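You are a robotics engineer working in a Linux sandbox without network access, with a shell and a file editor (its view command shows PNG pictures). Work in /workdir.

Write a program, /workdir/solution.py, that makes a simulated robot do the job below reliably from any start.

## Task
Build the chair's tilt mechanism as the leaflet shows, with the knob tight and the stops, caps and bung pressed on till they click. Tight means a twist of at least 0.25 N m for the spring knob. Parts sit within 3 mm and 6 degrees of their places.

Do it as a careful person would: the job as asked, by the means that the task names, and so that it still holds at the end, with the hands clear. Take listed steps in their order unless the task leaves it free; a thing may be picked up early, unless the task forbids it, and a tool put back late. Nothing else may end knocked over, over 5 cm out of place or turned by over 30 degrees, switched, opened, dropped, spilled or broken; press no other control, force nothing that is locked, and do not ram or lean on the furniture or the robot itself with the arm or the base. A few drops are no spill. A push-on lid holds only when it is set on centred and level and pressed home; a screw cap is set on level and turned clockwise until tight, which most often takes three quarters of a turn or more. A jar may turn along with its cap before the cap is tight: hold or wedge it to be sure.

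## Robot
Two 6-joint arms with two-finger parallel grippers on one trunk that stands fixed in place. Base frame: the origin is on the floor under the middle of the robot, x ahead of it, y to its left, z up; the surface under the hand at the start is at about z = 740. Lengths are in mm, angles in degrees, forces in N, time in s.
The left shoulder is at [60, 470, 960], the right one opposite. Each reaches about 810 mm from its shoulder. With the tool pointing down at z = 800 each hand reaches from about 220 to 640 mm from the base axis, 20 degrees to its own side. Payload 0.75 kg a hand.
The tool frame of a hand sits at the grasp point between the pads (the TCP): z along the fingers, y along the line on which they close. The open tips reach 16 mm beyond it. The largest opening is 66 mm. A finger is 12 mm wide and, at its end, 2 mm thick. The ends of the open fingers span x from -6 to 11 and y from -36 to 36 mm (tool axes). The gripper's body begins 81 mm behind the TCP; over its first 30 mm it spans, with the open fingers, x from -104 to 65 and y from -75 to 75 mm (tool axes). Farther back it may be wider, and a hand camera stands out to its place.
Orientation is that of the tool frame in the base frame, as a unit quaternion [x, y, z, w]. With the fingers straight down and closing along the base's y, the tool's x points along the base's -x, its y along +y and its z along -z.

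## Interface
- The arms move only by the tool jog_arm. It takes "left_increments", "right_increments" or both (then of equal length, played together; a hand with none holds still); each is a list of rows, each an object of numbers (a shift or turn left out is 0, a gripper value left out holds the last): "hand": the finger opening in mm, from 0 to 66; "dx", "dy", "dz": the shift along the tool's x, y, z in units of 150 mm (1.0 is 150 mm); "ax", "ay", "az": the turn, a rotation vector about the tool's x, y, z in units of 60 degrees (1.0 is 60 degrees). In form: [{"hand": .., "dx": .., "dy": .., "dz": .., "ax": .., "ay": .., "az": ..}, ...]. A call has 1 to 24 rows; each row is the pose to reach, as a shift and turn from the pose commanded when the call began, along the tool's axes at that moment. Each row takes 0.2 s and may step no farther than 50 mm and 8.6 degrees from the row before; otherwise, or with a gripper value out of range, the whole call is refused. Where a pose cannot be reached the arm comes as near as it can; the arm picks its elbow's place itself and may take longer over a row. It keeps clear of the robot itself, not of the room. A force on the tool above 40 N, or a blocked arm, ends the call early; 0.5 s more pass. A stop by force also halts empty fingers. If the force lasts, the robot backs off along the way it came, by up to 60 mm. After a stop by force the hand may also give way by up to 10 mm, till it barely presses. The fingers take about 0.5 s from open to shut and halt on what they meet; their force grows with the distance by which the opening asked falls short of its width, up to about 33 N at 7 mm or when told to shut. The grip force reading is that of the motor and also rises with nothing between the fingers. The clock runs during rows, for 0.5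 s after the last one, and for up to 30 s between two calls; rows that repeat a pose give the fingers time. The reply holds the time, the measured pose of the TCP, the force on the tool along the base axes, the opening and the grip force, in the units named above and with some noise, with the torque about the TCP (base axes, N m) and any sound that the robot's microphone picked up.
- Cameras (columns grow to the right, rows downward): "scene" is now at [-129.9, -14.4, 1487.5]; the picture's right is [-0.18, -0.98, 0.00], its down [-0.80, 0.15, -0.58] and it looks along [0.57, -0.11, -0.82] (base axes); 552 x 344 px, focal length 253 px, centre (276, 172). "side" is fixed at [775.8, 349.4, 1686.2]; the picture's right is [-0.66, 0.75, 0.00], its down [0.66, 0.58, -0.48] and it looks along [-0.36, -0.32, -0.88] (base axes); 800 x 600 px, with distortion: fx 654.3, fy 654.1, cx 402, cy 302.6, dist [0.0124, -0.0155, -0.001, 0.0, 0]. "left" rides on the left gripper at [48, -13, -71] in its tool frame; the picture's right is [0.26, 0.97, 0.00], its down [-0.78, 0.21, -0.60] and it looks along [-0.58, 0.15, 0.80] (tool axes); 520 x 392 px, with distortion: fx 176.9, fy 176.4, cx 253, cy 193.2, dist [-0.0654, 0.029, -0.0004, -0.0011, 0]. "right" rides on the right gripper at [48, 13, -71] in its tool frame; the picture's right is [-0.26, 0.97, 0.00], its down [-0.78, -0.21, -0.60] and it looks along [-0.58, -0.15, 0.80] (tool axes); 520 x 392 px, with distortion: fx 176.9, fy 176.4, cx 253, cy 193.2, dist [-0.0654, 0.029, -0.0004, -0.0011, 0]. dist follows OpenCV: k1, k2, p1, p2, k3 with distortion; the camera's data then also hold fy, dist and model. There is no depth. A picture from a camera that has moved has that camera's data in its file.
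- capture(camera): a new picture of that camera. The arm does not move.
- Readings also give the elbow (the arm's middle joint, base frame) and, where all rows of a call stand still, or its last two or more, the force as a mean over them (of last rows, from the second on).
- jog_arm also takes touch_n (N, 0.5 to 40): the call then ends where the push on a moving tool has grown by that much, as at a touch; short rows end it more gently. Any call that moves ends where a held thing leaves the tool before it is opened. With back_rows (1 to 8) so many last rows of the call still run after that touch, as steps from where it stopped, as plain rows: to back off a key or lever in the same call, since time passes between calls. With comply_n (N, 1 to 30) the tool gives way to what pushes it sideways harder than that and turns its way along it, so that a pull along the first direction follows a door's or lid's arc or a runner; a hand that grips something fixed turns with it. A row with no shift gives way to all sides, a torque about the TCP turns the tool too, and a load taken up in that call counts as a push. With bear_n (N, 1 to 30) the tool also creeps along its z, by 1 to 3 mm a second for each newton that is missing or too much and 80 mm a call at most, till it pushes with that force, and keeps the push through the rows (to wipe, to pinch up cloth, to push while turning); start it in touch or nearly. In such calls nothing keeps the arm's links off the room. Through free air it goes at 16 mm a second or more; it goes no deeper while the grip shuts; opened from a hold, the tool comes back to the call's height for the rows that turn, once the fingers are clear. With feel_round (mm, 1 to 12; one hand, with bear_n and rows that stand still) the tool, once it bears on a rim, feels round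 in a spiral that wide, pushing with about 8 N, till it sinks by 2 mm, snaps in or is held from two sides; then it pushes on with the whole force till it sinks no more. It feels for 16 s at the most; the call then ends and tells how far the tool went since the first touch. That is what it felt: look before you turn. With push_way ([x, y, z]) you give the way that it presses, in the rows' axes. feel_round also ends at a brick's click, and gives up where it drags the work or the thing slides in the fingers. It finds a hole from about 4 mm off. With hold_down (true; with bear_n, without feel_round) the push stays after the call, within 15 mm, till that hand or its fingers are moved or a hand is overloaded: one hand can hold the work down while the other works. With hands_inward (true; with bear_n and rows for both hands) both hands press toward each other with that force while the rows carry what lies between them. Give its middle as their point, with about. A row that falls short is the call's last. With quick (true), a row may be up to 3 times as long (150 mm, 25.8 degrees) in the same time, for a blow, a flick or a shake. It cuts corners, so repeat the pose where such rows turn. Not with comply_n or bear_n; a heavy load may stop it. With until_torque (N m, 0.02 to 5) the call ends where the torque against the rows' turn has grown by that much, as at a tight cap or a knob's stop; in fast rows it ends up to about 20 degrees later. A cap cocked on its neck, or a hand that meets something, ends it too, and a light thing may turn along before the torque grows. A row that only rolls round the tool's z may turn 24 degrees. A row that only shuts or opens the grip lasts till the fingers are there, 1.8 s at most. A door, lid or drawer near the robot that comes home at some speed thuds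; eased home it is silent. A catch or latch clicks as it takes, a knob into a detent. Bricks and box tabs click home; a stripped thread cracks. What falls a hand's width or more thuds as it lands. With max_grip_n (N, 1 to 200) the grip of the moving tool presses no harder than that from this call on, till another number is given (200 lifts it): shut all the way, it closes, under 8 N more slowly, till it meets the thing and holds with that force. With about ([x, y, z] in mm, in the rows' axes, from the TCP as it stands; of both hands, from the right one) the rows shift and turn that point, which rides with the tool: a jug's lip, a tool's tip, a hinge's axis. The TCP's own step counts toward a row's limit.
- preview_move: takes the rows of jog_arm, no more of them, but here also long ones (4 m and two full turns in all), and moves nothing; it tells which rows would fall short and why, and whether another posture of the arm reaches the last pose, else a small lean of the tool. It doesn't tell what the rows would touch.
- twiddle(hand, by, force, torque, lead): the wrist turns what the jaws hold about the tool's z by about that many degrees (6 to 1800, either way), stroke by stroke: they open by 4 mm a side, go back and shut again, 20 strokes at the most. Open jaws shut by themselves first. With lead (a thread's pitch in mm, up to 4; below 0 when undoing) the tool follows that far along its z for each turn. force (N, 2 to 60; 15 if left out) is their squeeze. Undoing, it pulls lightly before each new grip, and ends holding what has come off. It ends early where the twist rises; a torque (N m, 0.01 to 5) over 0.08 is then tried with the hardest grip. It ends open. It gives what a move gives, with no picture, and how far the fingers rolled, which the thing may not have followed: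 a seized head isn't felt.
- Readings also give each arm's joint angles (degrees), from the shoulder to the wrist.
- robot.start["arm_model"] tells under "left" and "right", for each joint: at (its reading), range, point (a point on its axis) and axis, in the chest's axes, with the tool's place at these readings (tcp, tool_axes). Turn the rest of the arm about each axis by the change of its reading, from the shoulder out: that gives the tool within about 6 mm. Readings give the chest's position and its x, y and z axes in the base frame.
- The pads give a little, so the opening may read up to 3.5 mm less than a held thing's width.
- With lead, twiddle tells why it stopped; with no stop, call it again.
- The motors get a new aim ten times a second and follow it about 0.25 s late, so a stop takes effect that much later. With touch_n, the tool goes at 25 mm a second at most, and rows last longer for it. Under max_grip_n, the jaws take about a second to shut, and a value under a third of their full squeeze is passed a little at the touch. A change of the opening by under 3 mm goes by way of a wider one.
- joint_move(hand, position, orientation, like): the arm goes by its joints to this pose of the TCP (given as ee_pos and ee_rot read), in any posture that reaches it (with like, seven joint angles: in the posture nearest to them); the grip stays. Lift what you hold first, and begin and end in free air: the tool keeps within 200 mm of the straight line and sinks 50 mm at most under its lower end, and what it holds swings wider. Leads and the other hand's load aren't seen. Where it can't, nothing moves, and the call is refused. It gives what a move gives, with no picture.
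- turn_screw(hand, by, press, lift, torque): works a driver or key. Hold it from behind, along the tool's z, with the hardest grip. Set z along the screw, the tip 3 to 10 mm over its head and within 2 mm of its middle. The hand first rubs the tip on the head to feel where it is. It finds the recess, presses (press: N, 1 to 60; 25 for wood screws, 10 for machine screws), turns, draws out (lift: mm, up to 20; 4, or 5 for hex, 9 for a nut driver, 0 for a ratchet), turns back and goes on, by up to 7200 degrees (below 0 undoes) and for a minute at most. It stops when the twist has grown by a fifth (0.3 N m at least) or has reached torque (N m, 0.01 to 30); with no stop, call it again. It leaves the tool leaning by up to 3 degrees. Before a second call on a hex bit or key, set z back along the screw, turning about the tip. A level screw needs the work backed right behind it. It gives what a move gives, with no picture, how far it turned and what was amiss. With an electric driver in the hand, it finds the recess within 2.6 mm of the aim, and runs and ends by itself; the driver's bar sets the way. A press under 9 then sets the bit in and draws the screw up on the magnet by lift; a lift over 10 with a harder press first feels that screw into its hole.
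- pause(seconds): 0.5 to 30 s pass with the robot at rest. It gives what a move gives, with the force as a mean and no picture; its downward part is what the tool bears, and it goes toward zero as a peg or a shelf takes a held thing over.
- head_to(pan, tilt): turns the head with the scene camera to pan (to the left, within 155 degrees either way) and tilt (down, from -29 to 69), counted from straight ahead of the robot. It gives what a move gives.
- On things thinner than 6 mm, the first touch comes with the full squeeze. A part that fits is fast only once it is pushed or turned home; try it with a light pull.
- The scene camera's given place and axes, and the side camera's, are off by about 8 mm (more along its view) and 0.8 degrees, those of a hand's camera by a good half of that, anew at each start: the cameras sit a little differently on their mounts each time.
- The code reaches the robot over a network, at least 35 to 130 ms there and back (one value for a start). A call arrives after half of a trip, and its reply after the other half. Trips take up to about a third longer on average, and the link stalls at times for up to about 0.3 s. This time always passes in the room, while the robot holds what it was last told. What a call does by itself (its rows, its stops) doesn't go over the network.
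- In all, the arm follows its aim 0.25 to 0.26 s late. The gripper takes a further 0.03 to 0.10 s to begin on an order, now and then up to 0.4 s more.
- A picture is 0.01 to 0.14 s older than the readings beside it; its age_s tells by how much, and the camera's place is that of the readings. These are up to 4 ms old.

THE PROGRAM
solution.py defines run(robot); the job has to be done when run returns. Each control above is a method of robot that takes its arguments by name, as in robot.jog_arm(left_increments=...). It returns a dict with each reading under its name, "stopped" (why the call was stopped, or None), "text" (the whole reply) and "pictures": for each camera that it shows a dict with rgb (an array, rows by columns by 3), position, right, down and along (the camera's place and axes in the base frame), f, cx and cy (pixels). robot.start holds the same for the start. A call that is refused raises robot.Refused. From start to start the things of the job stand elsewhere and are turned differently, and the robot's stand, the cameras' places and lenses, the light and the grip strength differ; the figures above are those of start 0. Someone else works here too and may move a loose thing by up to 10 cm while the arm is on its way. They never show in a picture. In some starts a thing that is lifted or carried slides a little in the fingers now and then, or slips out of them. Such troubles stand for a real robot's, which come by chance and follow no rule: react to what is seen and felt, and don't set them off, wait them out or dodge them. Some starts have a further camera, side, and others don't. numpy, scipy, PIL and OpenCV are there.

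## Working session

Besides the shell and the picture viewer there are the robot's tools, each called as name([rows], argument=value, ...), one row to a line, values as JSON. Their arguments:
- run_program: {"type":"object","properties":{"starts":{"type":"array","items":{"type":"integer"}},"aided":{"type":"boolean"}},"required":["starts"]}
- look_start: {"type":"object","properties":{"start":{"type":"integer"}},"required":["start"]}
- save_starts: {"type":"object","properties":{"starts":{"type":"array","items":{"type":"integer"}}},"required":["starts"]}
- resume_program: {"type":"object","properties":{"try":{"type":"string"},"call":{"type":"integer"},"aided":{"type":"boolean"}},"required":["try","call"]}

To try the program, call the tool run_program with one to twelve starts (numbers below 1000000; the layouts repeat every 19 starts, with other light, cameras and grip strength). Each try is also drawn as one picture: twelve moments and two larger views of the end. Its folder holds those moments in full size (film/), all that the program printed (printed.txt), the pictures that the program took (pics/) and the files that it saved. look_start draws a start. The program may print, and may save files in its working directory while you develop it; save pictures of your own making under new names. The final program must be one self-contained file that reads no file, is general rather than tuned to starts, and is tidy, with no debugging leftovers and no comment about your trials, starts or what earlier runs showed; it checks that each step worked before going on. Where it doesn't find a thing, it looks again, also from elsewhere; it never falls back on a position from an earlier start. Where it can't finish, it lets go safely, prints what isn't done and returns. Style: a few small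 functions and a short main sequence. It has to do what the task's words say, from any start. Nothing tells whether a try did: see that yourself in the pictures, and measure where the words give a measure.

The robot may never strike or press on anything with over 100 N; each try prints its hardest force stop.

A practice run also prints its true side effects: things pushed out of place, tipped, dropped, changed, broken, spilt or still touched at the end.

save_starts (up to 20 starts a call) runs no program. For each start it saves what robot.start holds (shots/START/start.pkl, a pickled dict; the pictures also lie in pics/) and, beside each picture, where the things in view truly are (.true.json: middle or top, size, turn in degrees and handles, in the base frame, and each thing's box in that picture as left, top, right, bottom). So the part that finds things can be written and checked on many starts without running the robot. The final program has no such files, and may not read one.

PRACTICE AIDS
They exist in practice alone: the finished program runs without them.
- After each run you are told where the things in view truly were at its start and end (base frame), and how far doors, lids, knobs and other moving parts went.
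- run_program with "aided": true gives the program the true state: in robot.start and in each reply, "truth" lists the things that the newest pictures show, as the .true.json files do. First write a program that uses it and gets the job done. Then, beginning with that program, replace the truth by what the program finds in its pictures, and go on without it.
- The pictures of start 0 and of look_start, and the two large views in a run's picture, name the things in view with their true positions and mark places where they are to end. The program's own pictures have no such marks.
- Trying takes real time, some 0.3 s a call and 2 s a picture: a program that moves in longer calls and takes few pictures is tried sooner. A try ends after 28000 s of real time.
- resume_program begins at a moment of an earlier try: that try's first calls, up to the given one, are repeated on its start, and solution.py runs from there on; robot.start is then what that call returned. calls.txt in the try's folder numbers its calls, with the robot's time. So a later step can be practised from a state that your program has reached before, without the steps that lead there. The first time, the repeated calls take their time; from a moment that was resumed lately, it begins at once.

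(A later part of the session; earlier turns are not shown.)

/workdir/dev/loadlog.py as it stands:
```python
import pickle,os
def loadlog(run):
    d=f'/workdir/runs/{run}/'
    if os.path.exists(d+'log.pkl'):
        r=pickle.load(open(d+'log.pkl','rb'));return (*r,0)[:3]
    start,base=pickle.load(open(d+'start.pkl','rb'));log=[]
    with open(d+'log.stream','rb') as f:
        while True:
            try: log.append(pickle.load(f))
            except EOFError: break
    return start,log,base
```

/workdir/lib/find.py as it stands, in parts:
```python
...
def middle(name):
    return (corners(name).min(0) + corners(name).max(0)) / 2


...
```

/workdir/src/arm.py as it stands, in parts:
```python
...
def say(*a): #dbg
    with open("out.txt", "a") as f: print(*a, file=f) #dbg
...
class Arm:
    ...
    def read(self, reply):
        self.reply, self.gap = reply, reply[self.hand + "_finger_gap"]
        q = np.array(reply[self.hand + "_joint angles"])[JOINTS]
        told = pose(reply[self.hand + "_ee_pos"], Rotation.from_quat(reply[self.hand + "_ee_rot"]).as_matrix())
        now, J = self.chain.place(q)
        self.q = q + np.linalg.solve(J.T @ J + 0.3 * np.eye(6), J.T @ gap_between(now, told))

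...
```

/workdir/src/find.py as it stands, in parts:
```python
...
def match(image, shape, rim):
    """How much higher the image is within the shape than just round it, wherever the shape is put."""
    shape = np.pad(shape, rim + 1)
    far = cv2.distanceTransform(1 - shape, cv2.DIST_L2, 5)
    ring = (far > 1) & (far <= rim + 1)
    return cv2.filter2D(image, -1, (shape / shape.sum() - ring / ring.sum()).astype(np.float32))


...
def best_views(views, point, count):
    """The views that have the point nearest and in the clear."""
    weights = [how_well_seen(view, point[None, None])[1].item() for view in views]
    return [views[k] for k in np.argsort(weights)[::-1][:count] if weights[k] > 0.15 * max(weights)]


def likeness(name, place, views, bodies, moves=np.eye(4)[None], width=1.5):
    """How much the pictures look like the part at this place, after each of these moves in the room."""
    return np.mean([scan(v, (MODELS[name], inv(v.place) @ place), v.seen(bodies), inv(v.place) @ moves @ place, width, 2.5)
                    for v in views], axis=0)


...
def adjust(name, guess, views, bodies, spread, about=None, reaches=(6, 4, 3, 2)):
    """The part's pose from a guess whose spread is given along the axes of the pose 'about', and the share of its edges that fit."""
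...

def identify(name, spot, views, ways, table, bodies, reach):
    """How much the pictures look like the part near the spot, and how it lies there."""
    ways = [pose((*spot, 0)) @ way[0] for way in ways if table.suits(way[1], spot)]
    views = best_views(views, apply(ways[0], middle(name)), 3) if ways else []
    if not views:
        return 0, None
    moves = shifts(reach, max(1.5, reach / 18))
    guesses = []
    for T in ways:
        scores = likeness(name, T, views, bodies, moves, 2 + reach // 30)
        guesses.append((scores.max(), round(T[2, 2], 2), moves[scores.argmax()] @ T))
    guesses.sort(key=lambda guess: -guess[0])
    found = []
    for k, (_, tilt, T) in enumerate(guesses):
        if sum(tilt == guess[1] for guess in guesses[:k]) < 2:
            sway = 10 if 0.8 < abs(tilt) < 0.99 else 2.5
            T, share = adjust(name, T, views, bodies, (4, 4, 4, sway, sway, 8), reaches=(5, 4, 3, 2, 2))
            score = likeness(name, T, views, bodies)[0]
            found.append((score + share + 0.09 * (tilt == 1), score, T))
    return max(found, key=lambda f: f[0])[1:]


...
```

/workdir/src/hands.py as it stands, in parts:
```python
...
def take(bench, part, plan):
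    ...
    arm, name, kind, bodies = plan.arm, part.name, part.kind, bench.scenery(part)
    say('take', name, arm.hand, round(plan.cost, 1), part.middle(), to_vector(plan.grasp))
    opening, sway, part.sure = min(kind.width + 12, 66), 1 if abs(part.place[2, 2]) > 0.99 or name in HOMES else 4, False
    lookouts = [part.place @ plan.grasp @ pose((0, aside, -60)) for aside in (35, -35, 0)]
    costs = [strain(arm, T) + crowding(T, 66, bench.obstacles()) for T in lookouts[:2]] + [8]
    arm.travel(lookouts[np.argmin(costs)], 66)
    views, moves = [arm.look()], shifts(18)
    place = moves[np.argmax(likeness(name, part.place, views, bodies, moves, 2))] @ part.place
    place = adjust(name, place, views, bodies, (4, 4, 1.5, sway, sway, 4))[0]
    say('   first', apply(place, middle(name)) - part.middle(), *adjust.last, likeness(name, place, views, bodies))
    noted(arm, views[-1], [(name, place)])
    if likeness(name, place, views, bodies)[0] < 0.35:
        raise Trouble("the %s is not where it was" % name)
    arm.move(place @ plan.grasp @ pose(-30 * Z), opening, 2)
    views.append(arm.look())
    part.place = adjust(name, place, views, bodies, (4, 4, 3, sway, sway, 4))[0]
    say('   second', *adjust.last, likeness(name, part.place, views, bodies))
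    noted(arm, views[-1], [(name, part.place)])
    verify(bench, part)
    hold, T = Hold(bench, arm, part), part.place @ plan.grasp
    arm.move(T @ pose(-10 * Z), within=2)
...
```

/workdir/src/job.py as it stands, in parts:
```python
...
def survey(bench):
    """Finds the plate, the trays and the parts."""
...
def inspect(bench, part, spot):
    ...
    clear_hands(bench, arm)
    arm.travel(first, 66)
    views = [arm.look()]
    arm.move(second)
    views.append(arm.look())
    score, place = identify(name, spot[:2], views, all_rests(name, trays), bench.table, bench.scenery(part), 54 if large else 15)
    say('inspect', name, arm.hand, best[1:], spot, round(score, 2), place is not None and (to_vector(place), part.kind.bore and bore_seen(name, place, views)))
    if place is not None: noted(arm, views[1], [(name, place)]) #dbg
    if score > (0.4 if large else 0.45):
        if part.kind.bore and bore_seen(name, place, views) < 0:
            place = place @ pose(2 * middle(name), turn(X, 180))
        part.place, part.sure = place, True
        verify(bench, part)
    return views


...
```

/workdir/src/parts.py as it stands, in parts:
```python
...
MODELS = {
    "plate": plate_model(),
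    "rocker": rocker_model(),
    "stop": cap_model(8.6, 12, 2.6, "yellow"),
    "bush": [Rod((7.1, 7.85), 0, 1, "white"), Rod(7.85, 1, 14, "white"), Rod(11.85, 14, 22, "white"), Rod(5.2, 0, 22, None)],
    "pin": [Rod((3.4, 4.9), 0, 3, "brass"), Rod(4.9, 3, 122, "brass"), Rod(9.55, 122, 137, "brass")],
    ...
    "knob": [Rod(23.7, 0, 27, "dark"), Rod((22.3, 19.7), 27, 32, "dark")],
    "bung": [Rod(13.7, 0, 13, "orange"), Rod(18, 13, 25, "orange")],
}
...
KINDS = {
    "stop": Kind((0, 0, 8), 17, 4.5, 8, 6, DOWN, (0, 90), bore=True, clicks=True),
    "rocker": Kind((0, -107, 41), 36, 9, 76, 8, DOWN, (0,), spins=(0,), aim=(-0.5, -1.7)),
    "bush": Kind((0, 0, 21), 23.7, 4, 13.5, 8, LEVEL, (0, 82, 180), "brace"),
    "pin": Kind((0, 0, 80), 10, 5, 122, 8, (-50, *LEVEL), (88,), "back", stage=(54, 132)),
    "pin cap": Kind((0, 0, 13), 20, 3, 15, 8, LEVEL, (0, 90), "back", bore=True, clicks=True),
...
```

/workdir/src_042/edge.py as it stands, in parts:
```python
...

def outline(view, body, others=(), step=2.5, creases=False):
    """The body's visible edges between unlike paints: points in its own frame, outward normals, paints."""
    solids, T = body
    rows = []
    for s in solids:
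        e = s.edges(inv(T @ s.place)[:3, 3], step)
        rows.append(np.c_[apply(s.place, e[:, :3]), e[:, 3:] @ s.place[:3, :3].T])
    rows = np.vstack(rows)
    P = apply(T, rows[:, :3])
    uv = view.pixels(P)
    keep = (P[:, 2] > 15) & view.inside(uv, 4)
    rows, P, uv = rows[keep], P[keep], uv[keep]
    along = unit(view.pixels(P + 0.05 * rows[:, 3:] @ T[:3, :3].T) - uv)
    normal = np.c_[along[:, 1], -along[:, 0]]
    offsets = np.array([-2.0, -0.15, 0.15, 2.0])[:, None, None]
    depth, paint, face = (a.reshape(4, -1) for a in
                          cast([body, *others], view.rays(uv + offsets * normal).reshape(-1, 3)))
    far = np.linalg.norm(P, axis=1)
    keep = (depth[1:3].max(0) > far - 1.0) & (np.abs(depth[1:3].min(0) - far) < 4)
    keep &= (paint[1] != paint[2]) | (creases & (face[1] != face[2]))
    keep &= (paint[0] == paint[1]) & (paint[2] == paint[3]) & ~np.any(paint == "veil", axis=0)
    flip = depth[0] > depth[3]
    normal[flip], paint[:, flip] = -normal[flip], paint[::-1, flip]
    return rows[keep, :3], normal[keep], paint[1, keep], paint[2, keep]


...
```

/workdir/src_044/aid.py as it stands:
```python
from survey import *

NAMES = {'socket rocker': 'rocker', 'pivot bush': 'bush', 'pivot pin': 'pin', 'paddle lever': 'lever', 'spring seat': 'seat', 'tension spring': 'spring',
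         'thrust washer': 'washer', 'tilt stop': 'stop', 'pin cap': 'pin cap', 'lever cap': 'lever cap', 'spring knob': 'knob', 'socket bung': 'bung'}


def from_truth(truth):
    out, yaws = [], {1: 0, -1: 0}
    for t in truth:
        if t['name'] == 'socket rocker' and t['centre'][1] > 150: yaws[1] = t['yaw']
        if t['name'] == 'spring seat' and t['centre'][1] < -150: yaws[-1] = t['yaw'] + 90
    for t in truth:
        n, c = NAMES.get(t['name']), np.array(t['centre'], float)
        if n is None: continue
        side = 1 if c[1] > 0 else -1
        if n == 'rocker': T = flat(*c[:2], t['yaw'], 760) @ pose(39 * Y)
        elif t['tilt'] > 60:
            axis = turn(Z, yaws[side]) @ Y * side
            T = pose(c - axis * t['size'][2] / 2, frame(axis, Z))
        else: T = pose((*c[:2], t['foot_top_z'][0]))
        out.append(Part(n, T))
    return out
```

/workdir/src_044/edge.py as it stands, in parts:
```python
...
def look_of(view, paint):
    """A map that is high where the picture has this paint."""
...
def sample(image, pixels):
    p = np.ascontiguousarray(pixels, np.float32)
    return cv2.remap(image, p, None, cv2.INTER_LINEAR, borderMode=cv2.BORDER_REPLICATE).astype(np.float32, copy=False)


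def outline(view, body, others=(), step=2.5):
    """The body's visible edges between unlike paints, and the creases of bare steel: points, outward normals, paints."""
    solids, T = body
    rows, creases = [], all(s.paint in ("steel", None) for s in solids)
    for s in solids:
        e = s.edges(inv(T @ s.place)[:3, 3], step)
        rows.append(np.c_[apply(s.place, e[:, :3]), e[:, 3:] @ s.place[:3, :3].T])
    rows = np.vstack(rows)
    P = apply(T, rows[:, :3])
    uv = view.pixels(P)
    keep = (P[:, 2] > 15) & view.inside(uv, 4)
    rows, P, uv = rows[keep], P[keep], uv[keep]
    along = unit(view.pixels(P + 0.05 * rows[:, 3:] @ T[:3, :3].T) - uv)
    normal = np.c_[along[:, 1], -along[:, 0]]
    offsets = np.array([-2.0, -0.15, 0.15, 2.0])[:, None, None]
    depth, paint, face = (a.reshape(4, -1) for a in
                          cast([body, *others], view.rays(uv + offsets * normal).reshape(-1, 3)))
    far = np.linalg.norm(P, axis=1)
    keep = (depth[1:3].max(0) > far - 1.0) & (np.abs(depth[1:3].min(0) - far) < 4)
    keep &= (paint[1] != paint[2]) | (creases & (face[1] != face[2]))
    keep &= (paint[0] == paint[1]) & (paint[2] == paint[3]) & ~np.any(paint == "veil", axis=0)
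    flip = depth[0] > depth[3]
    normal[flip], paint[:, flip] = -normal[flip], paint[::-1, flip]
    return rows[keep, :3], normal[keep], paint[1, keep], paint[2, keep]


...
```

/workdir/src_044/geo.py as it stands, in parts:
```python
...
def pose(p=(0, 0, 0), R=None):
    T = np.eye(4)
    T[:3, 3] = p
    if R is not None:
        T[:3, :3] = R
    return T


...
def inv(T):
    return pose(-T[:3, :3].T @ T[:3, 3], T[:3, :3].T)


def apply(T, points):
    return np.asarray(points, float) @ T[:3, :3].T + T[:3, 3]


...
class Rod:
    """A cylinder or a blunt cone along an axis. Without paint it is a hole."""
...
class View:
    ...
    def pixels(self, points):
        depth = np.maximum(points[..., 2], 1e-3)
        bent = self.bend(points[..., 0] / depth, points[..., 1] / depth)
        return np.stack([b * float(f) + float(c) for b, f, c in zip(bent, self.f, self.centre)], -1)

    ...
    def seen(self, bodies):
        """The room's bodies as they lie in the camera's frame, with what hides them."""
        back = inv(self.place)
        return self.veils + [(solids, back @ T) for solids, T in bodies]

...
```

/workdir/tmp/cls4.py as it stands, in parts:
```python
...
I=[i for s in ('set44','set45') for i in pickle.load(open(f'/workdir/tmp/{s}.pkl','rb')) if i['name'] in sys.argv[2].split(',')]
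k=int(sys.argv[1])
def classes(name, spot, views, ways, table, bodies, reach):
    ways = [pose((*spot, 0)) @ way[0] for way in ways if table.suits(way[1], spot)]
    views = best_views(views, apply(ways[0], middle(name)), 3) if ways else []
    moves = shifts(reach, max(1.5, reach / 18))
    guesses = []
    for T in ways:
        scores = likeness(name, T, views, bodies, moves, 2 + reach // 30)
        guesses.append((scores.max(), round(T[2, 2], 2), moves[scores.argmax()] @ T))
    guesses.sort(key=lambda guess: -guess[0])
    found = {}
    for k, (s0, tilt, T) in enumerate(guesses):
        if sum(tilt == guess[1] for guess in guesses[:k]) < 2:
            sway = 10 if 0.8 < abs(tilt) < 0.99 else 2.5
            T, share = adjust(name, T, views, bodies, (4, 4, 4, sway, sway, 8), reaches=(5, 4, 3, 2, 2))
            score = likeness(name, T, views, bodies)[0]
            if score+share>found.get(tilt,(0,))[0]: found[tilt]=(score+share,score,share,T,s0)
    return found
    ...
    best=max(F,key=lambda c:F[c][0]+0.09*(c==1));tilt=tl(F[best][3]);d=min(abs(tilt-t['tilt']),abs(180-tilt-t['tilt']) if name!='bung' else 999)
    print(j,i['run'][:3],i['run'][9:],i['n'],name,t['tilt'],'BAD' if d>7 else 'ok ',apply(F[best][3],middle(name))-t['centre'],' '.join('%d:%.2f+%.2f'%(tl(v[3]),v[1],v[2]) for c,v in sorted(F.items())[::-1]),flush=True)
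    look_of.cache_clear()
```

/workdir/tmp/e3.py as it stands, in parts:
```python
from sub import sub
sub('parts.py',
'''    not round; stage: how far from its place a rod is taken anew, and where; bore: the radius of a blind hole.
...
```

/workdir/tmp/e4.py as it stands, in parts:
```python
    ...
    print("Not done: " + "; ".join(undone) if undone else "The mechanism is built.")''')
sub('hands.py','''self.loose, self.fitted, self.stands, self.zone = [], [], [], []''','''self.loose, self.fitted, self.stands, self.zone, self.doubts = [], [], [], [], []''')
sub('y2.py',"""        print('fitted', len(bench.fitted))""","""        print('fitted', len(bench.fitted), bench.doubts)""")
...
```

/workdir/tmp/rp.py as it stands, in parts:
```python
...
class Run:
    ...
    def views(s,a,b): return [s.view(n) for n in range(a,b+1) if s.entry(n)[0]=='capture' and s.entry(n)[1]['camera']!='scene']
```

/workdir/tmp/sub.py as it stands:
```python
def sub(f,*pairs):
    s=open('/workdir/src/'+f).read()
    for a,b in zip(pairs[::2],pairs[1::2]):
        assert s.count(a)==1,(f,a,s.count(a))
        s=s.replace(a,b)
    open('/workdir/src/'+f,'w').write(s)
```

```bash
cd /workdir/tmp; python - <<'E'
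from sub import sub
sub('parts.py','''    "bung": [Rod(13.7, 0, 13, "orange"), Rod(18, 13, 25, "orange")],''','''    "bung": [Rod((11.3, 12), 0, 2, "orange"), Rod(12, 2, 12, "orange"), Rod(18, 12, 23.5, "orange"), Rod((18, 16.7), 23.5, 25, "orange")],''')
sub('edge.py','''def outline(view, body, others=(), step=2.5):
    """The body's visible edges between unlike paints, and the creases of bare steel: points, outward normals, paints."""
    solids, T = body
    rows, creases = [], all(s.paint in ("steel", None) for s in solids)''','''def outline(view, body, others=(), step=2.5, creases=False):
    """The body's visible edges between unlike paints, and its creases if asked or if it is bare steel: points, normals, paints."""
    solids, T = body
    rows, creases = [], creases or all(s.paint in ("steel", None) for s in solids)''')
E
cd ..; python - <<'E'
s=open('/workdir/tmp/cls4.py').read()
s=s.replace("def classes(",'''def crease(name,T,views,bodies):
    out=[];n=0
    for v in views:
        C=inv(v.place)@T
        P,N,a,b=outline(v,(MODELS[name],C),v.seen(bodies),2.0,True);n+=len(P)
        uv,N=v.pixels(apply(C,P))[a==b],N[a==b]
        if not len(uv): continue
        s=np.linspace(-2,2,9)[:,None]
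        L=look_of(v,'dark')
        ac,al=(np.ptp(sample(L,uv[:,None]+s*w[:,None]),axis=1) for w in (N,N[:,::-1]*(1,-1)))
        out+=list(ac-al)
    out=np.array(out)
    return np.sum(np.tanh(out/0.06)-0.45)/max(n,1), np.mean(np.tanh(out/0.06)) if len(out) else 0
def classes(''')
s=s.replace("found.get(tilt,(0,))[0]: found[tilt]=(score+share,score,share,T,s0)","-9 and score+share+W*crease(name,T,views,bodies)[0]>found.get(tilt,(-9,))[0]: found[tilt]=(score+share+W*crease(name,T,views,bodies)[0],score,share,T,crease(name,T,views,bodies))")
s=s.replace("k=int(sys.argv[1])","k=int(sys.argv[1]);W=float(sys.argv[3])").replace("'%d:%.2f+%.2f'%(tl(v[3]),v[1],v[2])","'%d:%.2f+%.2f%+.2f(%.1f)'%(tl(v[3]),v[1],v[2],*v[4])")
open('/workdir/tmp/cls4.py','w').write(s)
E
export OMP_NUM_THREADS=1; (python tmp/cls4.py 0 bung 1 > tmp/c0.txt & python tmp/cls4.py 1 bung 1 > tmp/c1.txt; wait); sort -n tmp/c0.txt tmp/c1.txt | awk 'NR<15 || /BAD/ || NR%4==0 || (NR>44&&NR<54) || (NR>26&&NR<31)'
```

```text
0 044 58 954 bung 0 ok  [ 1.4 -0.   2.3] 1:0.76+0.97+0.19(1.0) 1:0.76+0.98+0.19(1.0) 61:0.71+0.93-0.13(0.1) 177:0.67+0.93-0.13(0.2)
1 044 62 871 bung 0 ok  [-1.1 -2.7  0.4] 2:0.74+0.96+0.20(1.0) 1:0.74+0.96+0.19(1.0) 63:0.69+0.92-0.11(0.1) 177:0.65+0.89-0.16(0.2)
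2 044 72 919 bung 0 ok  [1.1 2.2 2.4] 3:0.77+0.95+0.17(0.9) 6:0.77+0.94+0.18(0.9) 65:0.74+0.85-0.15(0.1) 176:0.68+0.89-0.20(0.1)
3 044 74 1230 bung 63 ok  [-4.2 -3.1  1.7] 1:0.48+0.62-0.03(0.4) 29:0.51+0.69-0.06(0.1) 63:0.71+0.95+0.10(0.7) 178:0.55+0.67-0.20(0.1)
4 044 74 1237 bung 63 ok  [-4.5 -3.2  1.8] 1:0.48+0.61+0.00(0.5) 20:0.51+0.68-0.09(0.2) 63:0.70+0.95+0.11(0.7) 179:0.54+0.66-0.18(0.1)
5 044 74 1244 bung 63 ok  [-4.6 -3.1  1.8] 1:0.49+0.58-0.04(0.4) 17:0.51+0.71-0.13(0.0) 64:0.71+0.97+0.06(0.6) 178:0.55+0.62-0.21(0.1)
6 044 74 1251 bung 63 ok  [-4.5 -3.1  1.8] 0:0.48+0.61-0.01(0.4) 21:0.50+0.68-0.10(0.2) 64:0.69+0.95+0.09(0.7) 178:0.54+0.63-0.19(0.1)
7 044 75 991 bung 0 ok  [-9.9 -1.9  0.4] 1:0.78+0.97+0.18(0.9) 1:0.78+0.97+0.17(0.9) 63:0.70+0.86-0.11(0.2) 177:0.68+0.89-0.17(0.2)
8 045 78 63 bung 0 ok  [-1.2  0.2  2.6] 0:0.76+0.95+0.20(0.9) 1:0.76+0.94+0.21(0.9) 63:0.73+0.90-0.17(0.0) 178:0.71+0.85-0.19(0.1)
9 045 82 953 bung 0 ok  [-2.5  2.4  0.3] 1:0.74+0.96+0.19(0.9) 4:0.74+0.97+0.21(1.0) 64:0.70+0.93-0.11(0.1) 177:0.66+0.88-0.15(0.2)
10 045 82 975 bung 0 ok  [-2.3  1.6  0.3] 1:0.86+0.98+0.16(0.9) 2:0.86+0.98+0.17(0.9) 64:0.84+0.93-0.13(0.1) 177:0.76+0.81-0.10(0.3)
11 045 83 1180 bung 0 ok  [-4.5  4.6  1.5] 1:0.78+0.96+0.16(0.9) 3:0.79+0.97+0.16(0.9) 63:0.75+0.90-0.15(0.0) 178:0.69+0.89-0.15(0.2)
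12 045 85 1002 bung 0 ok  [6.1 6.8 2.6] 3:0.83+0.94+0.17(0.9) 4:0.83+0.94+0.16(0.8) 63:0.82+0.92-0.07(0.2) 178:0.76+0.81-0.10(0.3)
13 045 85 1025 bung 63 ok  [7.2 6.3 3.2] 1:0.71+0.64-0.09(0.2) 46:0.78+0.83+0.01(0.5) 61:0.85+0.90+0.01(0.5) 176:0.80+0.74-0.25(-0.0)
15 045 85 1072 bung 63 ok  [7.4 6.4 3.2] 1:0.70+0.67-0.06(0.3) 35:0.73+0.84-0.03(0.4) 61:0.85+0.91+0.04(0.6) 176:0.78+0.76-0.23(-0.0)
19 045 85 1169 bung 63 ok  [7.2 6.4 3.3] 1:0.71+0.65-0.09(0.2) 34:0.73+0.84-0.03(0.3) 61:0.85+0.98+0.04(0.6) 176:0.79+0.74-0.25(-0.0)
23 045 85 1259 bung 62 ok  [7.6 6.6 2.8] 2:0.70+0.66-0.08(0.2) 44:0.77+0.76+0.06(0.7) 60:0.83+0.90+0.05(0.6) 176:0.78+0.74-0.24(-0.0)
26 045 86 951 bung 0 ok  [ 7.   6.5 -0.6] 1:0.77+0.95+0.21(1.0) 2:0.77+0.95+0.21(1.0) 63:0.71+0.84-0.14(0.1) 178:0.66+0.85-0.11(0.3)
27 045 86 983 bung 62 ok  [2.1 2.6 1. ] 2:0.56+0.68-0.07(0.3) 28:0.60+0.75-0.08(0.2) 60:0.66+0.83+0.10(0.7) 179:0.61+0.71-0.21(0.1)
28 045 86 1002 bung 63 ok  [3.2 3.7 1.8] 3:0.46+0.63-0.06(0.3) 19:0.50+0.72-0.03(0.4) 62:0.67+0.96+0.04(0.6) 177:0.49+0.54-0.23(-0.0)
29 045 86 1023 bung 62 ok  [3.  4.1 0.6] 2:0.46+0.57-0.01(0.4) 13:0.45+0.67-0.02(0.4) 60:0.64+0.84+0.05(0.6) 179:0.46+0.48-0.22(0.1)
31 045 86 1067 bung 62 ok  [2.6 4.4 1.4] 2:0.45+0.46-0.03(0.4) 21:0.42+0.55+0.01(0.5) 64:0.63+0.94+0.09(0.7) 178:0.35+0.39-0.30(-0.2)
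35 045 86 1160 bung 62 ok  [2.5 3.4 0.8] 3:0.47+0.42-0.02(0.4) 21:0.49+0.61-0.08(0.3) 64:0.64+0.81+0.09(0.7) 178:0.44+0.42-0.13(0.2)
39 045 86 1254 bung 62 ok  [2.3 3.1 1. ] 3:0.46+0.52-0.05(0.3) 22:0.43+0.57+0.02(0.5) 64:0.64+0.86+0.08(0.6) 178:0.43+0.43-0.16(0.1)
43 045 86 1322 bung 62 ok  [3.  4.1 0.9] 2:0.41+0.47-0.04(0.4) 27:0.49+0.59+0.04(0.6) 64:0.58+0.84+0.11(0.7) 178:0.34+0.38-0.23(-0.0)
44 045 87 1335 bung 0 ok  [-4.6  0.   1.2] 1:0.82+0.96+0.15(0.9) 2:0.82+0.96+0.15(0.9) 62:0.79+0.89-0.07(0.3) 178:0.70+0.88-0.12(0.2)
45 045 87 1359 bung 62 ok  [-5.  -0.   1.1] 4:0.61+0.55-0.09(0.2) 28:0.65+0.72+0.05(0.6) 61:0.85+0.92+0.10(0.7) 179:0.68+0.70-0.19(0.1)
46 045 87 1382 bung 0 ok  [-4.7  0.3  1.4] 1:0.88+0.97+0.15(0.8) 2:0.88+0.97+0.15(0.9) 63:0.86+0.91-0.14(0.0) 177:0.78+0.81-0.12(0.2)
47 045 88 63 bung 0 ok  [-3.9  1.1  1.1] 1:0.77+0.96+0.18(0.9) 1:0.77+0.96+0.18(0.9) 63:0.71+0.81-0.13(0.1) 178:0.66+0.87-0.17(0.1)
48 045 88 910 bung 0 ok  [-3.6  0.2  0.6] 2:0.78+0.96+0.18(0.9) 2:0.78+0.96+0.18(0.9) 64:0.72+0.83-0.12(0.1) 178:0.67+0.85-0.14(0.2)
49 045 89 82 bung 0 ok  [ 1.2 -3.7  0.8] 1:0.77+0.99+0.19(1.0) 2:0.77+0.99+0.19(1.0) 64:0.68+0.93-0.11(0.1) 177:0.61+0.84-0.13(0.2)
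50 045 89 102 bung 0 ok  [ 2.1 -4.   0.9] 2:0.78+0.98+0.17(0.9) 2:0.78+0.98+0.17(0.9) 63:0.68+0.91-0.09(0.2) 178:0.64+0.86-0.13(0.2)
51 045 92 956 bung 0 ok  [13.4  6.9  2. ] 1:0.82+0.96+0.21(0.9) 2:0.82+0.96+0.20(0.9) 63:0.81+0.87-0.11(0.2) 178:0.75+0.87-0.13(0.2)
52 045 92 979 bung 62 ok  [14.6  6.4  2.4] 0:0.63+0.56-0.10(0.2) 23:0.68+0.56+0.02(0.5) 63:0.79+0.83-0.12(0.2) 178:0.48+0.47-0.12(0.2)
55 045 92 1049 bung 0 ok  [14.   6.1  2.9] 2:0.88+0.97+0.14(0.8) 3:0.88+0.98+0.15(0.8) 64:0.85+0.89-0.12(0.1) 177:0.80+0.80-0.12(0.2)
59 045 92 1139 bung 0 ok  [13.9  5.5  2.9] 1:0.87+0.96+0.14(0.8) 3:0.87+0.98+0.15(0.8) 65:0.85+0.87-0.09(0.2) 177:0.80+0.79-0.08(0.3)
63 045 92 1235 bung 0 ok  [13.5  6.1  3. ] 2:0.87+0.93+0.15(0.8) 3:0.87+0.96+0.16(0.9) 63:0.85+0.83-0.10(0.1) 177:0.80+0.78-0.09(0.3)
```

```bash
cd /workdir; export OMP_NUM_THREADS=1; N="stop,knob,spring,seat,washer,bush,pin cap,lever cap"; time (python tmp/cls4.py 0 "$N" 1 > tmp/c0.txt & python tmp/cls4.py 1 "$N" 1 > tmp/c1.txt; wait); cat tmp/c0.txt tmp/c1.txt | wc -l;  sort -n tmp/c0.txt tmp/c1.txt | awk '/BAD/ || NR%5==0 || /spring 9/ || /spring 8/ || /stop 9/'
```

```text
211
3 044 57 251 stop 90 ok  [0.3 3.  1.3] 1:0.58+0.71+0.09(0.8) 92:0.75+0.96+0.02(0.6)
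4 044 57 276 stop 0 ok  [-0.   2.7  0.6] 0:0.77+0.95+0.14(1.0) 90:0.75+0.93-0.21(-0.2)
5 044 57 758 spring 90 ok  [1.1 3.2 1.5] 3:0.25+0.37-0.34(-0.4) 29:0.34+0.45-0.08(-0.0) 90:0.49+0.86+0.08(0.7)
6 044 57 773 spring 90 ok  [1.2 2.7 1. ] 1:0.22+0.35-0.37(-0.5) 21:0.32+0.50-0.13(0.1) 88:0.47+0.83+0.03(0.5)
7 044 57 778 spring 90 ok  [1.3 2.7 0.5] 3:0.22+0.32-0.28(-0.2) 22:0.32+0.49-0.20(-0.1) 88:0.48+0.84+0.05(0.6)
9 044 58 164 stop 0 ok  [ 4.7 -1.2 -0.3] 1:0.87+0.98+0.14(1.0) 91:0.86+0.92-0.27(-0.3)
14 044 60 64 knob 15 ok  [-2.8 -2.2  2.3] 5:0.72+0.67-0.08(0.3) 16:0.76+0.86+0.06(0.6) 86:0.60+0.57-0.15(0.1)
19 044 60 686 spring 0 ok  [-4.3 -1.1  1.8] 1:0.57+0.85+0.19(1.0) 1:0.57+0.91+0.17(0.9) 88:0.39+0.50-0.18(0.0)
24 044 60 1030 knob 180 ok  [-4.2 -1.6  7.2] 1:0.82+0.85+0.02(0.5) 1:0.82+0.84+0.02(0.5) 88:0.57+0.52-0.17(0.1)
28 044 61 412 stop 90 ok  [ 1.7 -2.1  0.3] 1:0.70+0.84+0.04(0.6) 90:0.78+0.98-0.01(0.4)
29 044 61 437 stop 0 ok  [ 0.5 -2.6  0.5] 0:0.81+0.98+0.14(1.0) 91:0.80+0.97-0.21(-0.2)
34 044 62 169 stop 0 ok  [ 3.8 -4.1  1.1] 1:0.81+0.97+0.15(1.0) 90:0.75+0.68-0.18(-0.1)
37 044 62 796 knob 0 BAD [ 11.4  -6.3 -72. ] 0:0.05+0.33+0.24(0.8) 25:0.54+0.42-0.18(0.2) 90:0.15+0.41-0.56(-0.5)
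39 044 65 87 spring 0 ok  [0.6 3.5 1.4] 2:0.55+0.83+0.18(0.9) 2:0.55+0.81+0.18(0.9) 86:0.31+0.50-0.06(0.3)
44 044 65 301 stop 0 ok  [-0.6  3.7  0.1] 0:0.79+0.98+0.14(1.0) 91:0.78+0.94-0.25(-0.3)
48 044 65 871 knob 90 BAD [ 5.9  5.8 -4.3] 3:0.34+0.34-0.19(0.0) 22:0.42+0.42-0.04(0.4) 91:0.46+0.52-0.18(-0.0)
49 044 65 890 knob 90 ok  [0.6 5.2 1.7] 3:0.33+0.30-0.24(-0.1) 16:0.43+0.37-0.16(0.1) 90:0.76+0.85-0.05(0.3)
54 044 65 1033 knob 90 ok  [1.6 1.4 1.3] 2:0.33+0.32-0.16(0.1) 23:0.48+0.42-0.01(0.4) 88:0.72+0.71-0.16(0.0)
59 044 66 109 stop 0 ok  [ 2.2  2.5 -1.7] 1:0.76+0.85+0.13(1.0) 89:0.77+0.81-0.24(-0.4)
61 044 66 209 stop 90 ok  [1.  4.3 0.7] 0:0.66+0.72+0.04(0.6) 90:0.79+0.97+0.05(0.7)
64 044 66 330 stop 90 ok  [10.8  4.2  2.5] 1:0.77+0.72-0.04(0.3) 89:0.85+0.82+0.10(0.8)
66 044 66 378 stop 90 ok  [11.3  4.8  3.1] 1:0.81+0.78-0.02(0.4) 90:0.89+0.95+0.01(0.5)
68 044 66 429 stop 90 ok  [10.5  4.6  3.2] 0:0.77+0.70+0.07(0.8) 90:0.88+0.94+0.07(0.7)
69 044 66 453 stop 0 ok  [10.   4.6  2.5] 0:0.85+0.78+0.13(1.0) 89:0.84+0.82-0.21(-0.4)
70 044 66 479 stop 90 ok  [10.4  4.   3.3] 0:0.76+0.70+0.04(0.6) 90:0.88+0.96+0.06(0.6)
72 044 66 530 stop 90 ok  [11.1  4.5  3.9] 1:0.77+0.71+0.01(0.5) 90:0.87+0.94+0.08(0.7)
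74 044 66 581 stop 90 ok  [10.6  5.2  3. ] 0:0.75+0.66+0.00(0.5) 89:0.87+0.89+0.15(0.9)
76 044 66 630 stop 90 ok  [10.   4.9  3.3] 1:0.80+0.74+0.04(0.6) 90:0.88+0.85+0.11(0.8)
78 044 66 679 stop 90 ok  [10.8  4.9  3.2] 0:0.78+0.77-0.01(0.4) 90:0.87+0.95+0.11(0.8)
79 044 71 61 stop 0 ok  [-4.8  0.7  1.7] 0:0.76+0.98+0.14(1.0) 89:0.73+0.93-0.23(-0.4)
82 044 71 226 stop 90 ok  [-5.4 -1.9  1. ] 0:0.59+0.70-0.02(0.4) 89:0.77+0.96+0.12(0.9)
84 044 71 805 spring 0 ok  [-8.5 -0.  -0.2] 0:0.76+0.99+0.17(0.9) 0:0.76+0.95+0.17(0.9) 90:0.34+0.35-0.15(0.0)
89 044 72 212 stop 0 ok  [ 2.4 -0.7  1.6] 1:0.86+0.96+0.15(1.0) 88:0.82+0.74-0.26(-0.5)
94 044 73 182 stop 0 ok  [11.2  7.1 -1.2] 1:0.75+0.84+0.13(1.0) 90:0.75+0.83-0.26(-0.5)
99 044 73 817 knob 23 ok  [16.7  6.7  3.5] 1:0.56+0.49-0.27(-0.0) 25:0.74+0.75-0.00(0.4) 89:0.45+0.49-0.13(0.2)
102 044 74 142 stop 90 ok  [ 4.1 -7.   1.8] 0:0.61+0.73+0.08(0.8) 89:0.73+0.96+0.00(0.0)
103 044 74 164 stop 90 ok  [ 1.7 -5.8  1.3] 0:0.67+0.73+0.04(0.6) 88:0.72+0.93+0.08(0.8)
104 044 74 188 stop 0 ok  [ 3.  -4.4  0.8] 1:0.75+0.98+0.14(1.0) 90:0.75+0.93-0.21(-0.2)
109 044 74 1084 knob 0 ok  [-2.7 -7.3  0.9] 1:0.80+0.89+0.14(0.7) 1:0.80+0.88+0.12(0.7) 89:0.52+0.47-0.22(-0.0)
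114 044 75 181 stop 0 ok  [-3.4 -4.9  1.1] 0:0.90+0.94+0.13(1.0) 89:0.88+0.90-0.23(-0.4)
119 044 75 886 knob 0 ok  [-9.  -3.4  2.4] 0:0.84+0.87+0.09(0.6) 0:0.84+0.87+0.10(0.6) 88:0.61+0.46-0.28(-0.1)
124 045 76 738 spring 90 ok  [0.8 3.7 2.2] 2:0.23+0.35-0.32(-0.4) 23:0.24+0.38-0.05(0.2) 90:0.44+0.85+0.05(0.6)
125 045 76 742 spring 90 ok  [1.  3.5 1.9] 2:0.23+0.37-0.35(-0.4) 16:0.33+0.51-0.17(0.0) 91:0.43+0.84+0.07(0.7)
126 045 76 756 spring 90 ok  [0.4 3.8 3.1] 2:0.23+0.32-0.28(-0.3) 23:0.26+0.43-0.10(0.2) 92:0.40+0.83+0.08(0.7)
127 045 76 817 spring 90 ok  [0.6 3.8 2.2] 1:0.23+0.34-0.33(-0.4) 23:0.31+0.44-0.08(0.2) 90:0.43+0.85+0.05(0.6)
128 045 76 821 spring 90 ok  [0.8 3.4 1.6] 2:0.21+0.33-0.34(-0.4) 22:0.31+0.49-0.08(0.2) 90:0.42+0.82+0.04(0.6)
129 045 76 825 spring 90 ok  [0.4 4.1 2.6] 2:0.22+0.30-0.26(-0.2) 22:0.26+0.48-0.16(0.0) 90:0.42+0.82+0.00(0.5)
130 045 76 886 spring 90 ok  [0.8 3.6 2. ] 4:0.24+0.35-0.34(-0.4) 16:0.31+0.51-0.17(0.0) 90:0.43+0.82+0.07(0.7)
131 045 76 890 spring 90 ok  [0.5 3.6 2.5] 1:0.21+0.32-0.27(-0.2) 24:0.30+0.47-0.04(0.3) 90:0.41+0.82-0.00(0.4)
132 045 76 894 spring 90 ok  [0.7 3.7 1.8] 3:0.21+0.25-0.28(-0.2) 22:0.29+0.46-0.06(0.3) 90:0.43+0.83+0.03(0.5)
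133 045 76 955 spring 90 ok  [0.5 4.  2.6] 3:0.23+0.30-0.32(-0.3) 22:0.32+0.49-0.08(0.2) 90:0.42+0.83+0.02(0.5)
134 045 76 959 spring 90 ok  [0.6 3.6 2.5] 3:0.20+0.29-0.28(-0.3) 21:0.31+0.45-0.06(0.3) 90:0.44+0.83+0.02(0.5)
135 045 76 963 spring 90 ok  [0.8 3.5 1.7] 2:0.21+0.31-0.30(-0.3) 23:0.27+0.41-0.05(0.3) 90:0.43+0.84+0.08(0.7)
136 045 76 1024 spring 90 ok  [0.6 3.9 2.9] 2:0.22+0.28-0.32(-0.3) 22:0.27+0.51-0.17(0.0) 91:0.43+0.85+0.03(0.5)
137 045 76 1028 spring 90 ok  [0.4 3.8 2.9] 3:0.20+0.26-0.28(-0.3) 23:0.28+0.44-0.20(-0.1) 91:0.41+0.83+0.07(0.7)
138 045 76 1032 spring 90 ok  [1.  3.6 1.4] 3:0.22+0.30-0.15(0.1) 20:0.30+0.45-0.07(0.3) 89:0.45+0.86+0.06(0.6)
139 045 78 117 stop 0 ok  [ 0.8 -2.6 -0.7] 0:0.78+0.98+0.14(1.0) 88:0.78+0.95-0.23(-0.4)
144 045 80 64 stop 0 ok  [-0.6 -2.2  0.3] 0:0.81+0.98+0.13(1.0) 91:0.79+0.93-0.23(-0.2)
149 045 82 757 spring 0 ok  [-3.   2.5 -1.5] 1:0.58+0.92+0.20(0.9) 1:0.58+0.93+0.21(0.9) 88:0.37+0.49-0.27(-0.2)
154 045 83 156 stop 0 ok  [-5.9  3.3  0.2] 0:0.79+0.98+0.14(1.0) 91:0.77+0.97-0.23(-0.2)
159 045 83 1070 knob 0 ok  [-4.3  4.3  1.6] 1:0.70+0.78+0.08(0.6) 3:0.68+0.77+0.06(0.6) 89:0.41+0.39-0.25(-0.1)
164 045 85 255 stop 0 ok  [8.5 4.3 4. ] 0:0.87+0.91+0.13(1.0) 88:0.87+0.89-0.25(-0.5)
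167 045 85 797 spring 90 ok  [7.9 8.8 2.5] 0:0.25+0.34-0.21(-0.1) 22:0.40+0.51-0.15(0.1) 90:0.62+0.81+0.08(0.6)
169 045 85 914 knob 0 ok  [6.  6.2 4.3] 1:0.87+0.87+0.05(0.6) 1:0.87+0.87+0.05(0.6) 88:0.63+0.45-0.23(-0.0)
174 045 86 251 stop 0 ok  [0.8 4.2 0.5] 1:0.71+0.88+0.13(0.9) 88:0.65+0.84-0.24(-0.5)
179 045 87 114 stop 0 ok  [-3.8 -2.   0.6] 0:0.77+0.98+0.14(1.0) 89:0.74+0.90-0.21(-0.3)
184 045 87 780 knob 0 ok  [-4.7 -0.7  2.9] 1:0.78+0.83+0.08(0.6) 1:0.78+0.84+0.07(0.6) 91:0.45+0.51-0.22(-0.0)
189 045 88 723 spring 0 ok  [-4.9  1.6 -0. ] 0:0.69+0.90+0.16(0.9) 0:0.68+0.92+0.17(0.9) 88:0.27+0.34-0.13(0.1)
194 045 89 254 stop 0 ok  [ 3.2 -5.4  1.5] 1:0.86+0.98+0.15(1.0) 89:0.80+0.83-0.28(-0.5)
196 045 89 821 spring 90 ok  [-1.6 -4.6  0.7] 1:0.23+0.43-0.19(0.1) 21:0.30+0.47-0.07(0.3) 91:0.43+0.69+0.01(0.5)
197 045 89 839 spring 90 ok  [-1.9 -5.1  1.4] 0:0.17+0.32-0.29(-0.2) 27:0.31+0.43-0.18(-0.0) 91:0.39+0.63-0.04(0.3)
198 045 89 843 spring 90 ok  [-1.9 -4.8  1.2] 2:0.23+0.46-0.26(-0.1) 23:0.27+0.45-0.16(0.1) 91:0.41+0.67-0.07(0.2)
199 045 89 906 spring 90 ok  [-2.  -5.   1.3] 0:0.21+0.36-0.21(-0.0) 33:0.25+0.42-0.10(0.2) 91:0.40+0.66-0.04(0.3)
200 045 89 969 spring 90 ok  [-1.1 -3.1  0.8] 0:0.23+0.35-0.25(-0.1) 19:0.33+0.47-0.13(0.1) 88:0.39+0.68+0.05(0.6)
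201 045 89 1032 spring 90 ok  [-0.8 -2.8  1.1] 5:0.25+0.41-0.26(-0.2) 21:0.30+0.47-0.08(0.2) 88:0.39+0.68+0.03(0.5)
202 045 89 1095 spring 90 ok  [-1.  -3.5  1.1] 0:0.24+0.39-0.26(-0.2) 20:0.32+0.51-0.14(0.1) 89:0.39+0.65+0.07(0.6)
204 045 92 141 stop 0 ok  [9.2 3.7 0.8] 0:0.87+0.97+0.13(1.0) 90:0.86+0.94-0.26(-0.3)
209 045 92 860 knob 0 ok  [14.5  5.6  3.3] 1:0.85+0.81+0.03(0.5) 2:0.85+0.81+0.02(0.5) 88:0.61+0.45-0.26(-0.1)
real	0m43.160s
user	1m21.968s
sys	0m1.259s
```

```bash
cd /workdir; python - <<'E'
import glob,re,collections
D=collections.defaultdict(list)
for f in glob.glob('runs/04[245]_*/out.txt'):
    name=None
    for l in open(f):
        if l.startswith('take '): name=re.match(r'take (.*?) (left|right)',l).group(1)
        if l.startswith('   first'):
            m=re.findall(r'\[([^\]]*)\]',l);g,c=map(int,m[-2].split());D[name].append((round(g/(c+4),2),float(m[-1]),f[5:8]+f[14:16]))
for k,v in D.items(): print(k,len(v),sorted(v,key=lambda a:a[0]+a[1])[:5])
E
export OMP_NUM_THREADS=1; python tmp/cls4.py 0 rocker,pin,lever 1;python tmp/cls4.py 1 rocker,pin,lever 1
```

```text
stop 127 [(0.66, 0.6, '04474'), (0.61, 0.7, '04466'), (0.64, 0.7, '04466'), (0.64, 0.7, '04457'), (0.65, 0.7, '04466')]
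rocker 24 [(0.63, 0.5, '04474'), (0.73, 0.6, '04583'), (0.72, 0.7, '04586'), (0.73, 0.7, '04472'), (0.73, 0.7, '04457')]
bush 42 [(0.77, 0.6, '04460'), (0.78, 0.6, '04586'), (0.79, 0.6, '04458'), (0.79, 0.6, '04592'), (0.87, 0.6, '04582')]
pin 21 [(0.8, 0.7, '04587'), (0.83, 0.7, '04592'), (0.84, 0.7, '0422/'), (0.76, 0.8, '04589'), (0.81, 0.8, '04461')]
pin cap 21 [(0.92, 0.9, '04473'), (0.93, 0.9, '04475'), (0.93, 0.9, '04460'), (0.94, 0.9, '04474'), (0.94, 0.9, '04583')]
lever 21 [(0.78, 0.7, '04592'), (0.84, 0.7, '04458'), (0.85, 0.7, '04473'), (0.85, 0.7, '04465'), (0.87, 0.7, '04457')]
lever cap 21 [(0.96, 0.6, '04460'), (0.91, 0.7, '04586'), (0.92, 0.7, '04585'), (0.94, 0.7, '04471'), (0.94, 0.7, '04583')]
seat 21 [(0.88, 0.7, '04585'), (0.89, 0.7, '04461'), (0.9, 0.7, '04472'), (0.91, 0.7, '04474'), (0.93, 0.7, '0422/')]
spring 26 [(0.82, 0.4, '04457'), (0.82, 0.5, '04475'), (0.85, 0.5, '04582'), (0.86, 0.5, '04460'), (0.88, 0.5, '04473')]
washer 18 [(0.9, 0.8, '04586'), (0.9, 0.9, '04582'), (0.9, 0.9, '04583'), (0.9, 0.9, '04587'), (0.91, 0.9, '04474')]
knob 45 [(0.22, 0.2, '04465'), (0.25, 0.2, '04465'), (0.25, 0.3, '04473'), (0.25, 0.3, '04465'), (0.27, 0.3, '04473')]
bung 62 [(0.54, 0.4, '04586'), (0.71, 0.5, '04586'), (0.74, 0.5, '04586'), (0.65, 0.6, '04586'), (0.67, 0.6, '04586')]
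0 044 74 570 rocker 0 ok  [ 2.8 -7.2  2.5] 0:0.48+0.56+0.20(0.8)
```

```bash
cd /workdir/tmp; cat sv.py; python - <<'E'
from sub import sub
sub('find.py','''def identify(name, spot, views, ways, table, bodies, reach):
    """How much the pictures look like the part near the spot, and how it lies there."""''','''def creases_seen(name, place, views, bodies):
    """Above zero if the pictures show the edges between the part's own faces, below if they do not."""
    total, count, steps = 0, 1, np.linspace(-2, 2, 9)[:, None]
    for view in views:
        T = inv(view.place) @ place
        P, normal, behind, ahead = outline(view, (MODELS[name], T), view.seen(bodies), 2, True)
        inner, count = behind == ahead, count + len(P)
        if inner.any():
            across, along = (np.ptp(sample(look_of(view, "dark"), view.pixels(apply(T, P[inner]))[:, None] + steps * way[inner, None]), axis=1)
                             for way in (normal, normal[:, ::-1] * (1, -1)))
            total += np.sum(np.tanh((across - along) / 0.06) - 0.45)
    return total / count


def judge(name, guess, views, bodies, spread, reaches=(5, 4, 3, 2, 2)):
    """Fits the part from a guess. Returns how well it then suits the pictures, from about 0 to 1, and its pose."""
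    place, share = adjust(name, guess, views, bodies, spread, reaches=reaches)
    return (likeness(name, place, views, bodies)[0] + share + creases_seen(name, place, views, bodies)) / 2, place


def identify(name, spot, views, ways, table, bodies, reach):
    """How well the part suits the pictures near the spot, and how it lies there."""''',
'''            T, share = adjust(name, T, views, bodies, (4, 4, 4, sway, sway, 8), reaches=(5, 4, 3, 2, 2))
            score = likeness(name, T, views, bodies)[0]
            found.append((score + share + 0.09 * (tilt == 1), score, T))
    return max(found, key=lambda f: f[0])[1:]''','''            score, T = judge(name, T, views, bodies, (4, 4, 4, sway, sway, 8))
            found.append((score + 0.025 * (tilt == 1), T))
    return max(found, key=lambda f: f[0])''')
sub('job.py','''    if score > (0.4 if large else 0.45):''','''    if score > 0.46:''')
sub('hands.py','''    place = adjust(name, place, views, bodies, (4, 4, 1.5, sway, sway, 4))[0]
    say('   first', apply(place, middle(name)) - part.middle(), *adjust.last, likeness(name, place, views, bodies))''','''    score, place = judge(name, place, views, bodies, (4, 4, 1.5, sway, sway, 4), (6, 4, 3, 2))
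    say('   first', apply(place, middle(name)) - part.middle(), *adjust.last, round(score, 2))''',
'''    if likeness(name, place, views, bodies)[0] < 0.35:
        raise''','''    if score < 0.42:
        raise''')
E
```

```text
from rp import *
import time,glob
from load import load
for m in (job,find): m.say=lambda *a:None
for run in sys.argv[1:]:
    t0=time.time()
    if run.startswith('041'):
        plate,views,close,truth=load(f'/workdir/runs/{run}');B=Bench.__new__(Bench);B.robot=None
        B.arms=[Arm(type('R',(),{'start':pickle.load(open('/workdir/shots/0/start.pkl','rb'))}),h,[]) for h in('left','right')]
    else:
        r=Run(run);B=r.b;n=min(int(f.split('_')[-1][:-4]) for f in glob.glob(f'/workdir/runs/{run}/state_*'));views=r.views(1,n)[-26:];plate=B.plate;truth=views[-1].truth
        T={}
        for v in views:
            for t in v.truth: T[t['name'],round(t['centre'][0]/30),round(t['centre'][1]/30)]=t
        truth=list(T.values())
    B.loose,B.fitted,B.stands,B.zone=[],[],[],[]
    job.calibrate=lambda *a:(plate,views);job.survey(B);out=[]
    for p in B.loose:
        L=[t for t in truth if NAMES.get(t['name'])==p.name]
        e=min([np.linalg.norm(p.middle()-t['centre']) for t in L]+[999]) if p.place is not None else 999
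        if e>7: out.append((p.name,round(e)))
    print(run,out,B.table.edge,B.site[:2,3],round(time.time()-t0))
```

```bash
cd /workdir/tmp; cat > sv2.py <<'E'
from rp import *
import time,glob
cv2.setNumThreads(1)
for m in (job,find): m.say=lambda *a:None
for run in sys.argv[1:]:
    t0=time.time()
    r=Run(run);B=r.b;n=min(int(f.split('_')[-1][:-4]) for f in glob.glob(f'/workdir/runs/{run}/state_*'));views=r.views(1,n)[-26:];plate=B.plate
    T={}
    for v in views:
        for t in v.truth: T[t['name'],round(t['centre'][0]/30),round(t['centre'][1]/30)]=t
    truth=list(T.values());rec=[];orig=find.identify
    def idf(name,spot,views,ways,table,bodies,reach):
        s,P=orig(name,spot,views,ways,table,bodies,reach)
        if P is not None:
            c=apply(P,middle(name));e=min([np.linalg.norm(c-t['centre']) for t in truth if NAMES.get(t['name'])==name]+[999])
            rec.append((name,e<22,s,likeness(name,P,best_views(views,c,3),bodies)[0]))
        return s,P
    find.identify=idf
    B.loose,B.fitted,B.stands,B.zone=[],[],[],[]
    job.calibrate=lambda *a:(plate,views);job.survey(B);out=[];find.identify=orig
    for p in B.loose:
        L=[t for t in truth if NAMES.get(t['name'])==p.name]
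        e=min([np.linalg.norm(p.middle()-t['centre']) for t in L]+[999]) if p.place is not None else 999
        if e>20: out.append((p.name,round(e)))
    M=[]
    for name in KINDS:
        a=[x for x in rec if x[0]==name and x[1]];b=[x for x in rec if x[0]==name and not x[1]]
        f=min if name in('stop','bush') else max
        if a and b: M.append((f(x[2] for x in a)-max(x[2] for x in b),f(x[3] for x in a)-max(x[3] for x in b),name,f(x[2] for x in a)))
    print(run,out,' '.join('%s %.2f/%.2f(%.2f)'%(n,a,b,s) for a,b,n,s in sorted(M) if min(a,b)<0.25),'low %.2f'%min(M,key=lambda m:m[3])[3],round(time.time()-t0),flush=True)
E
export OMP_NUM_THREADS=1; R=($(ls ../runs | grep -E '^04[45]_')); (python sv2.py ${R[@]:0:12} > c0.txt & python sv2.py ${R[@]:12:12} > c1.txt; wait); cat c0.txt c1.txt
```

```text
044_start57 []  low 0.72 17
044_start58 []  low 0.64 17
044_start60 [] lever 0.14/0.13(0.70) low 0.70 18
044_start61 []  low 0.69 16
044_start62 []  low 0.72 17
044_start65 []  low 0.76 19
044_start66 []  low 0.75 18
044_start71 []  low 0.71 19
044_start72 [] bush -0.10/0.12(0.20) pin 0.22/0.14(0.74) low 0.20 17
044_start73 [] pin 0.21/0.21(0.75) low 0.71 17
044_start74 [] lever 0.22/0.18(0.79) low 0.76 15
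044_start75 [] seat 0.47/0.09(0.61) low 0.61 13
045_start76 []  low 0.73 17
045_start78 [] bush 0.12/0.13(0.23) spring 0.13/0.28(0.71) low 0.23 17
045_start80 []  low 0.69 16
045_start82 []  low 0.75 16
045_start83 []  low 0.66 18
045_start85 [] pin 0.22/0.22(0.80) low 0.76 19
045_start86 []  low 0.57 17
045_start87 []  low 0.74 17
045_start88 []  low 0.66 16
045_start89 [] lever 0.22/0.23(0.80) low 0.72 16
045_start92 []  low 0.71 16
045_start93 [] lever 0.18/0.15(0.76) pin 0.26/0.23(0.76) low 0.76 15
```

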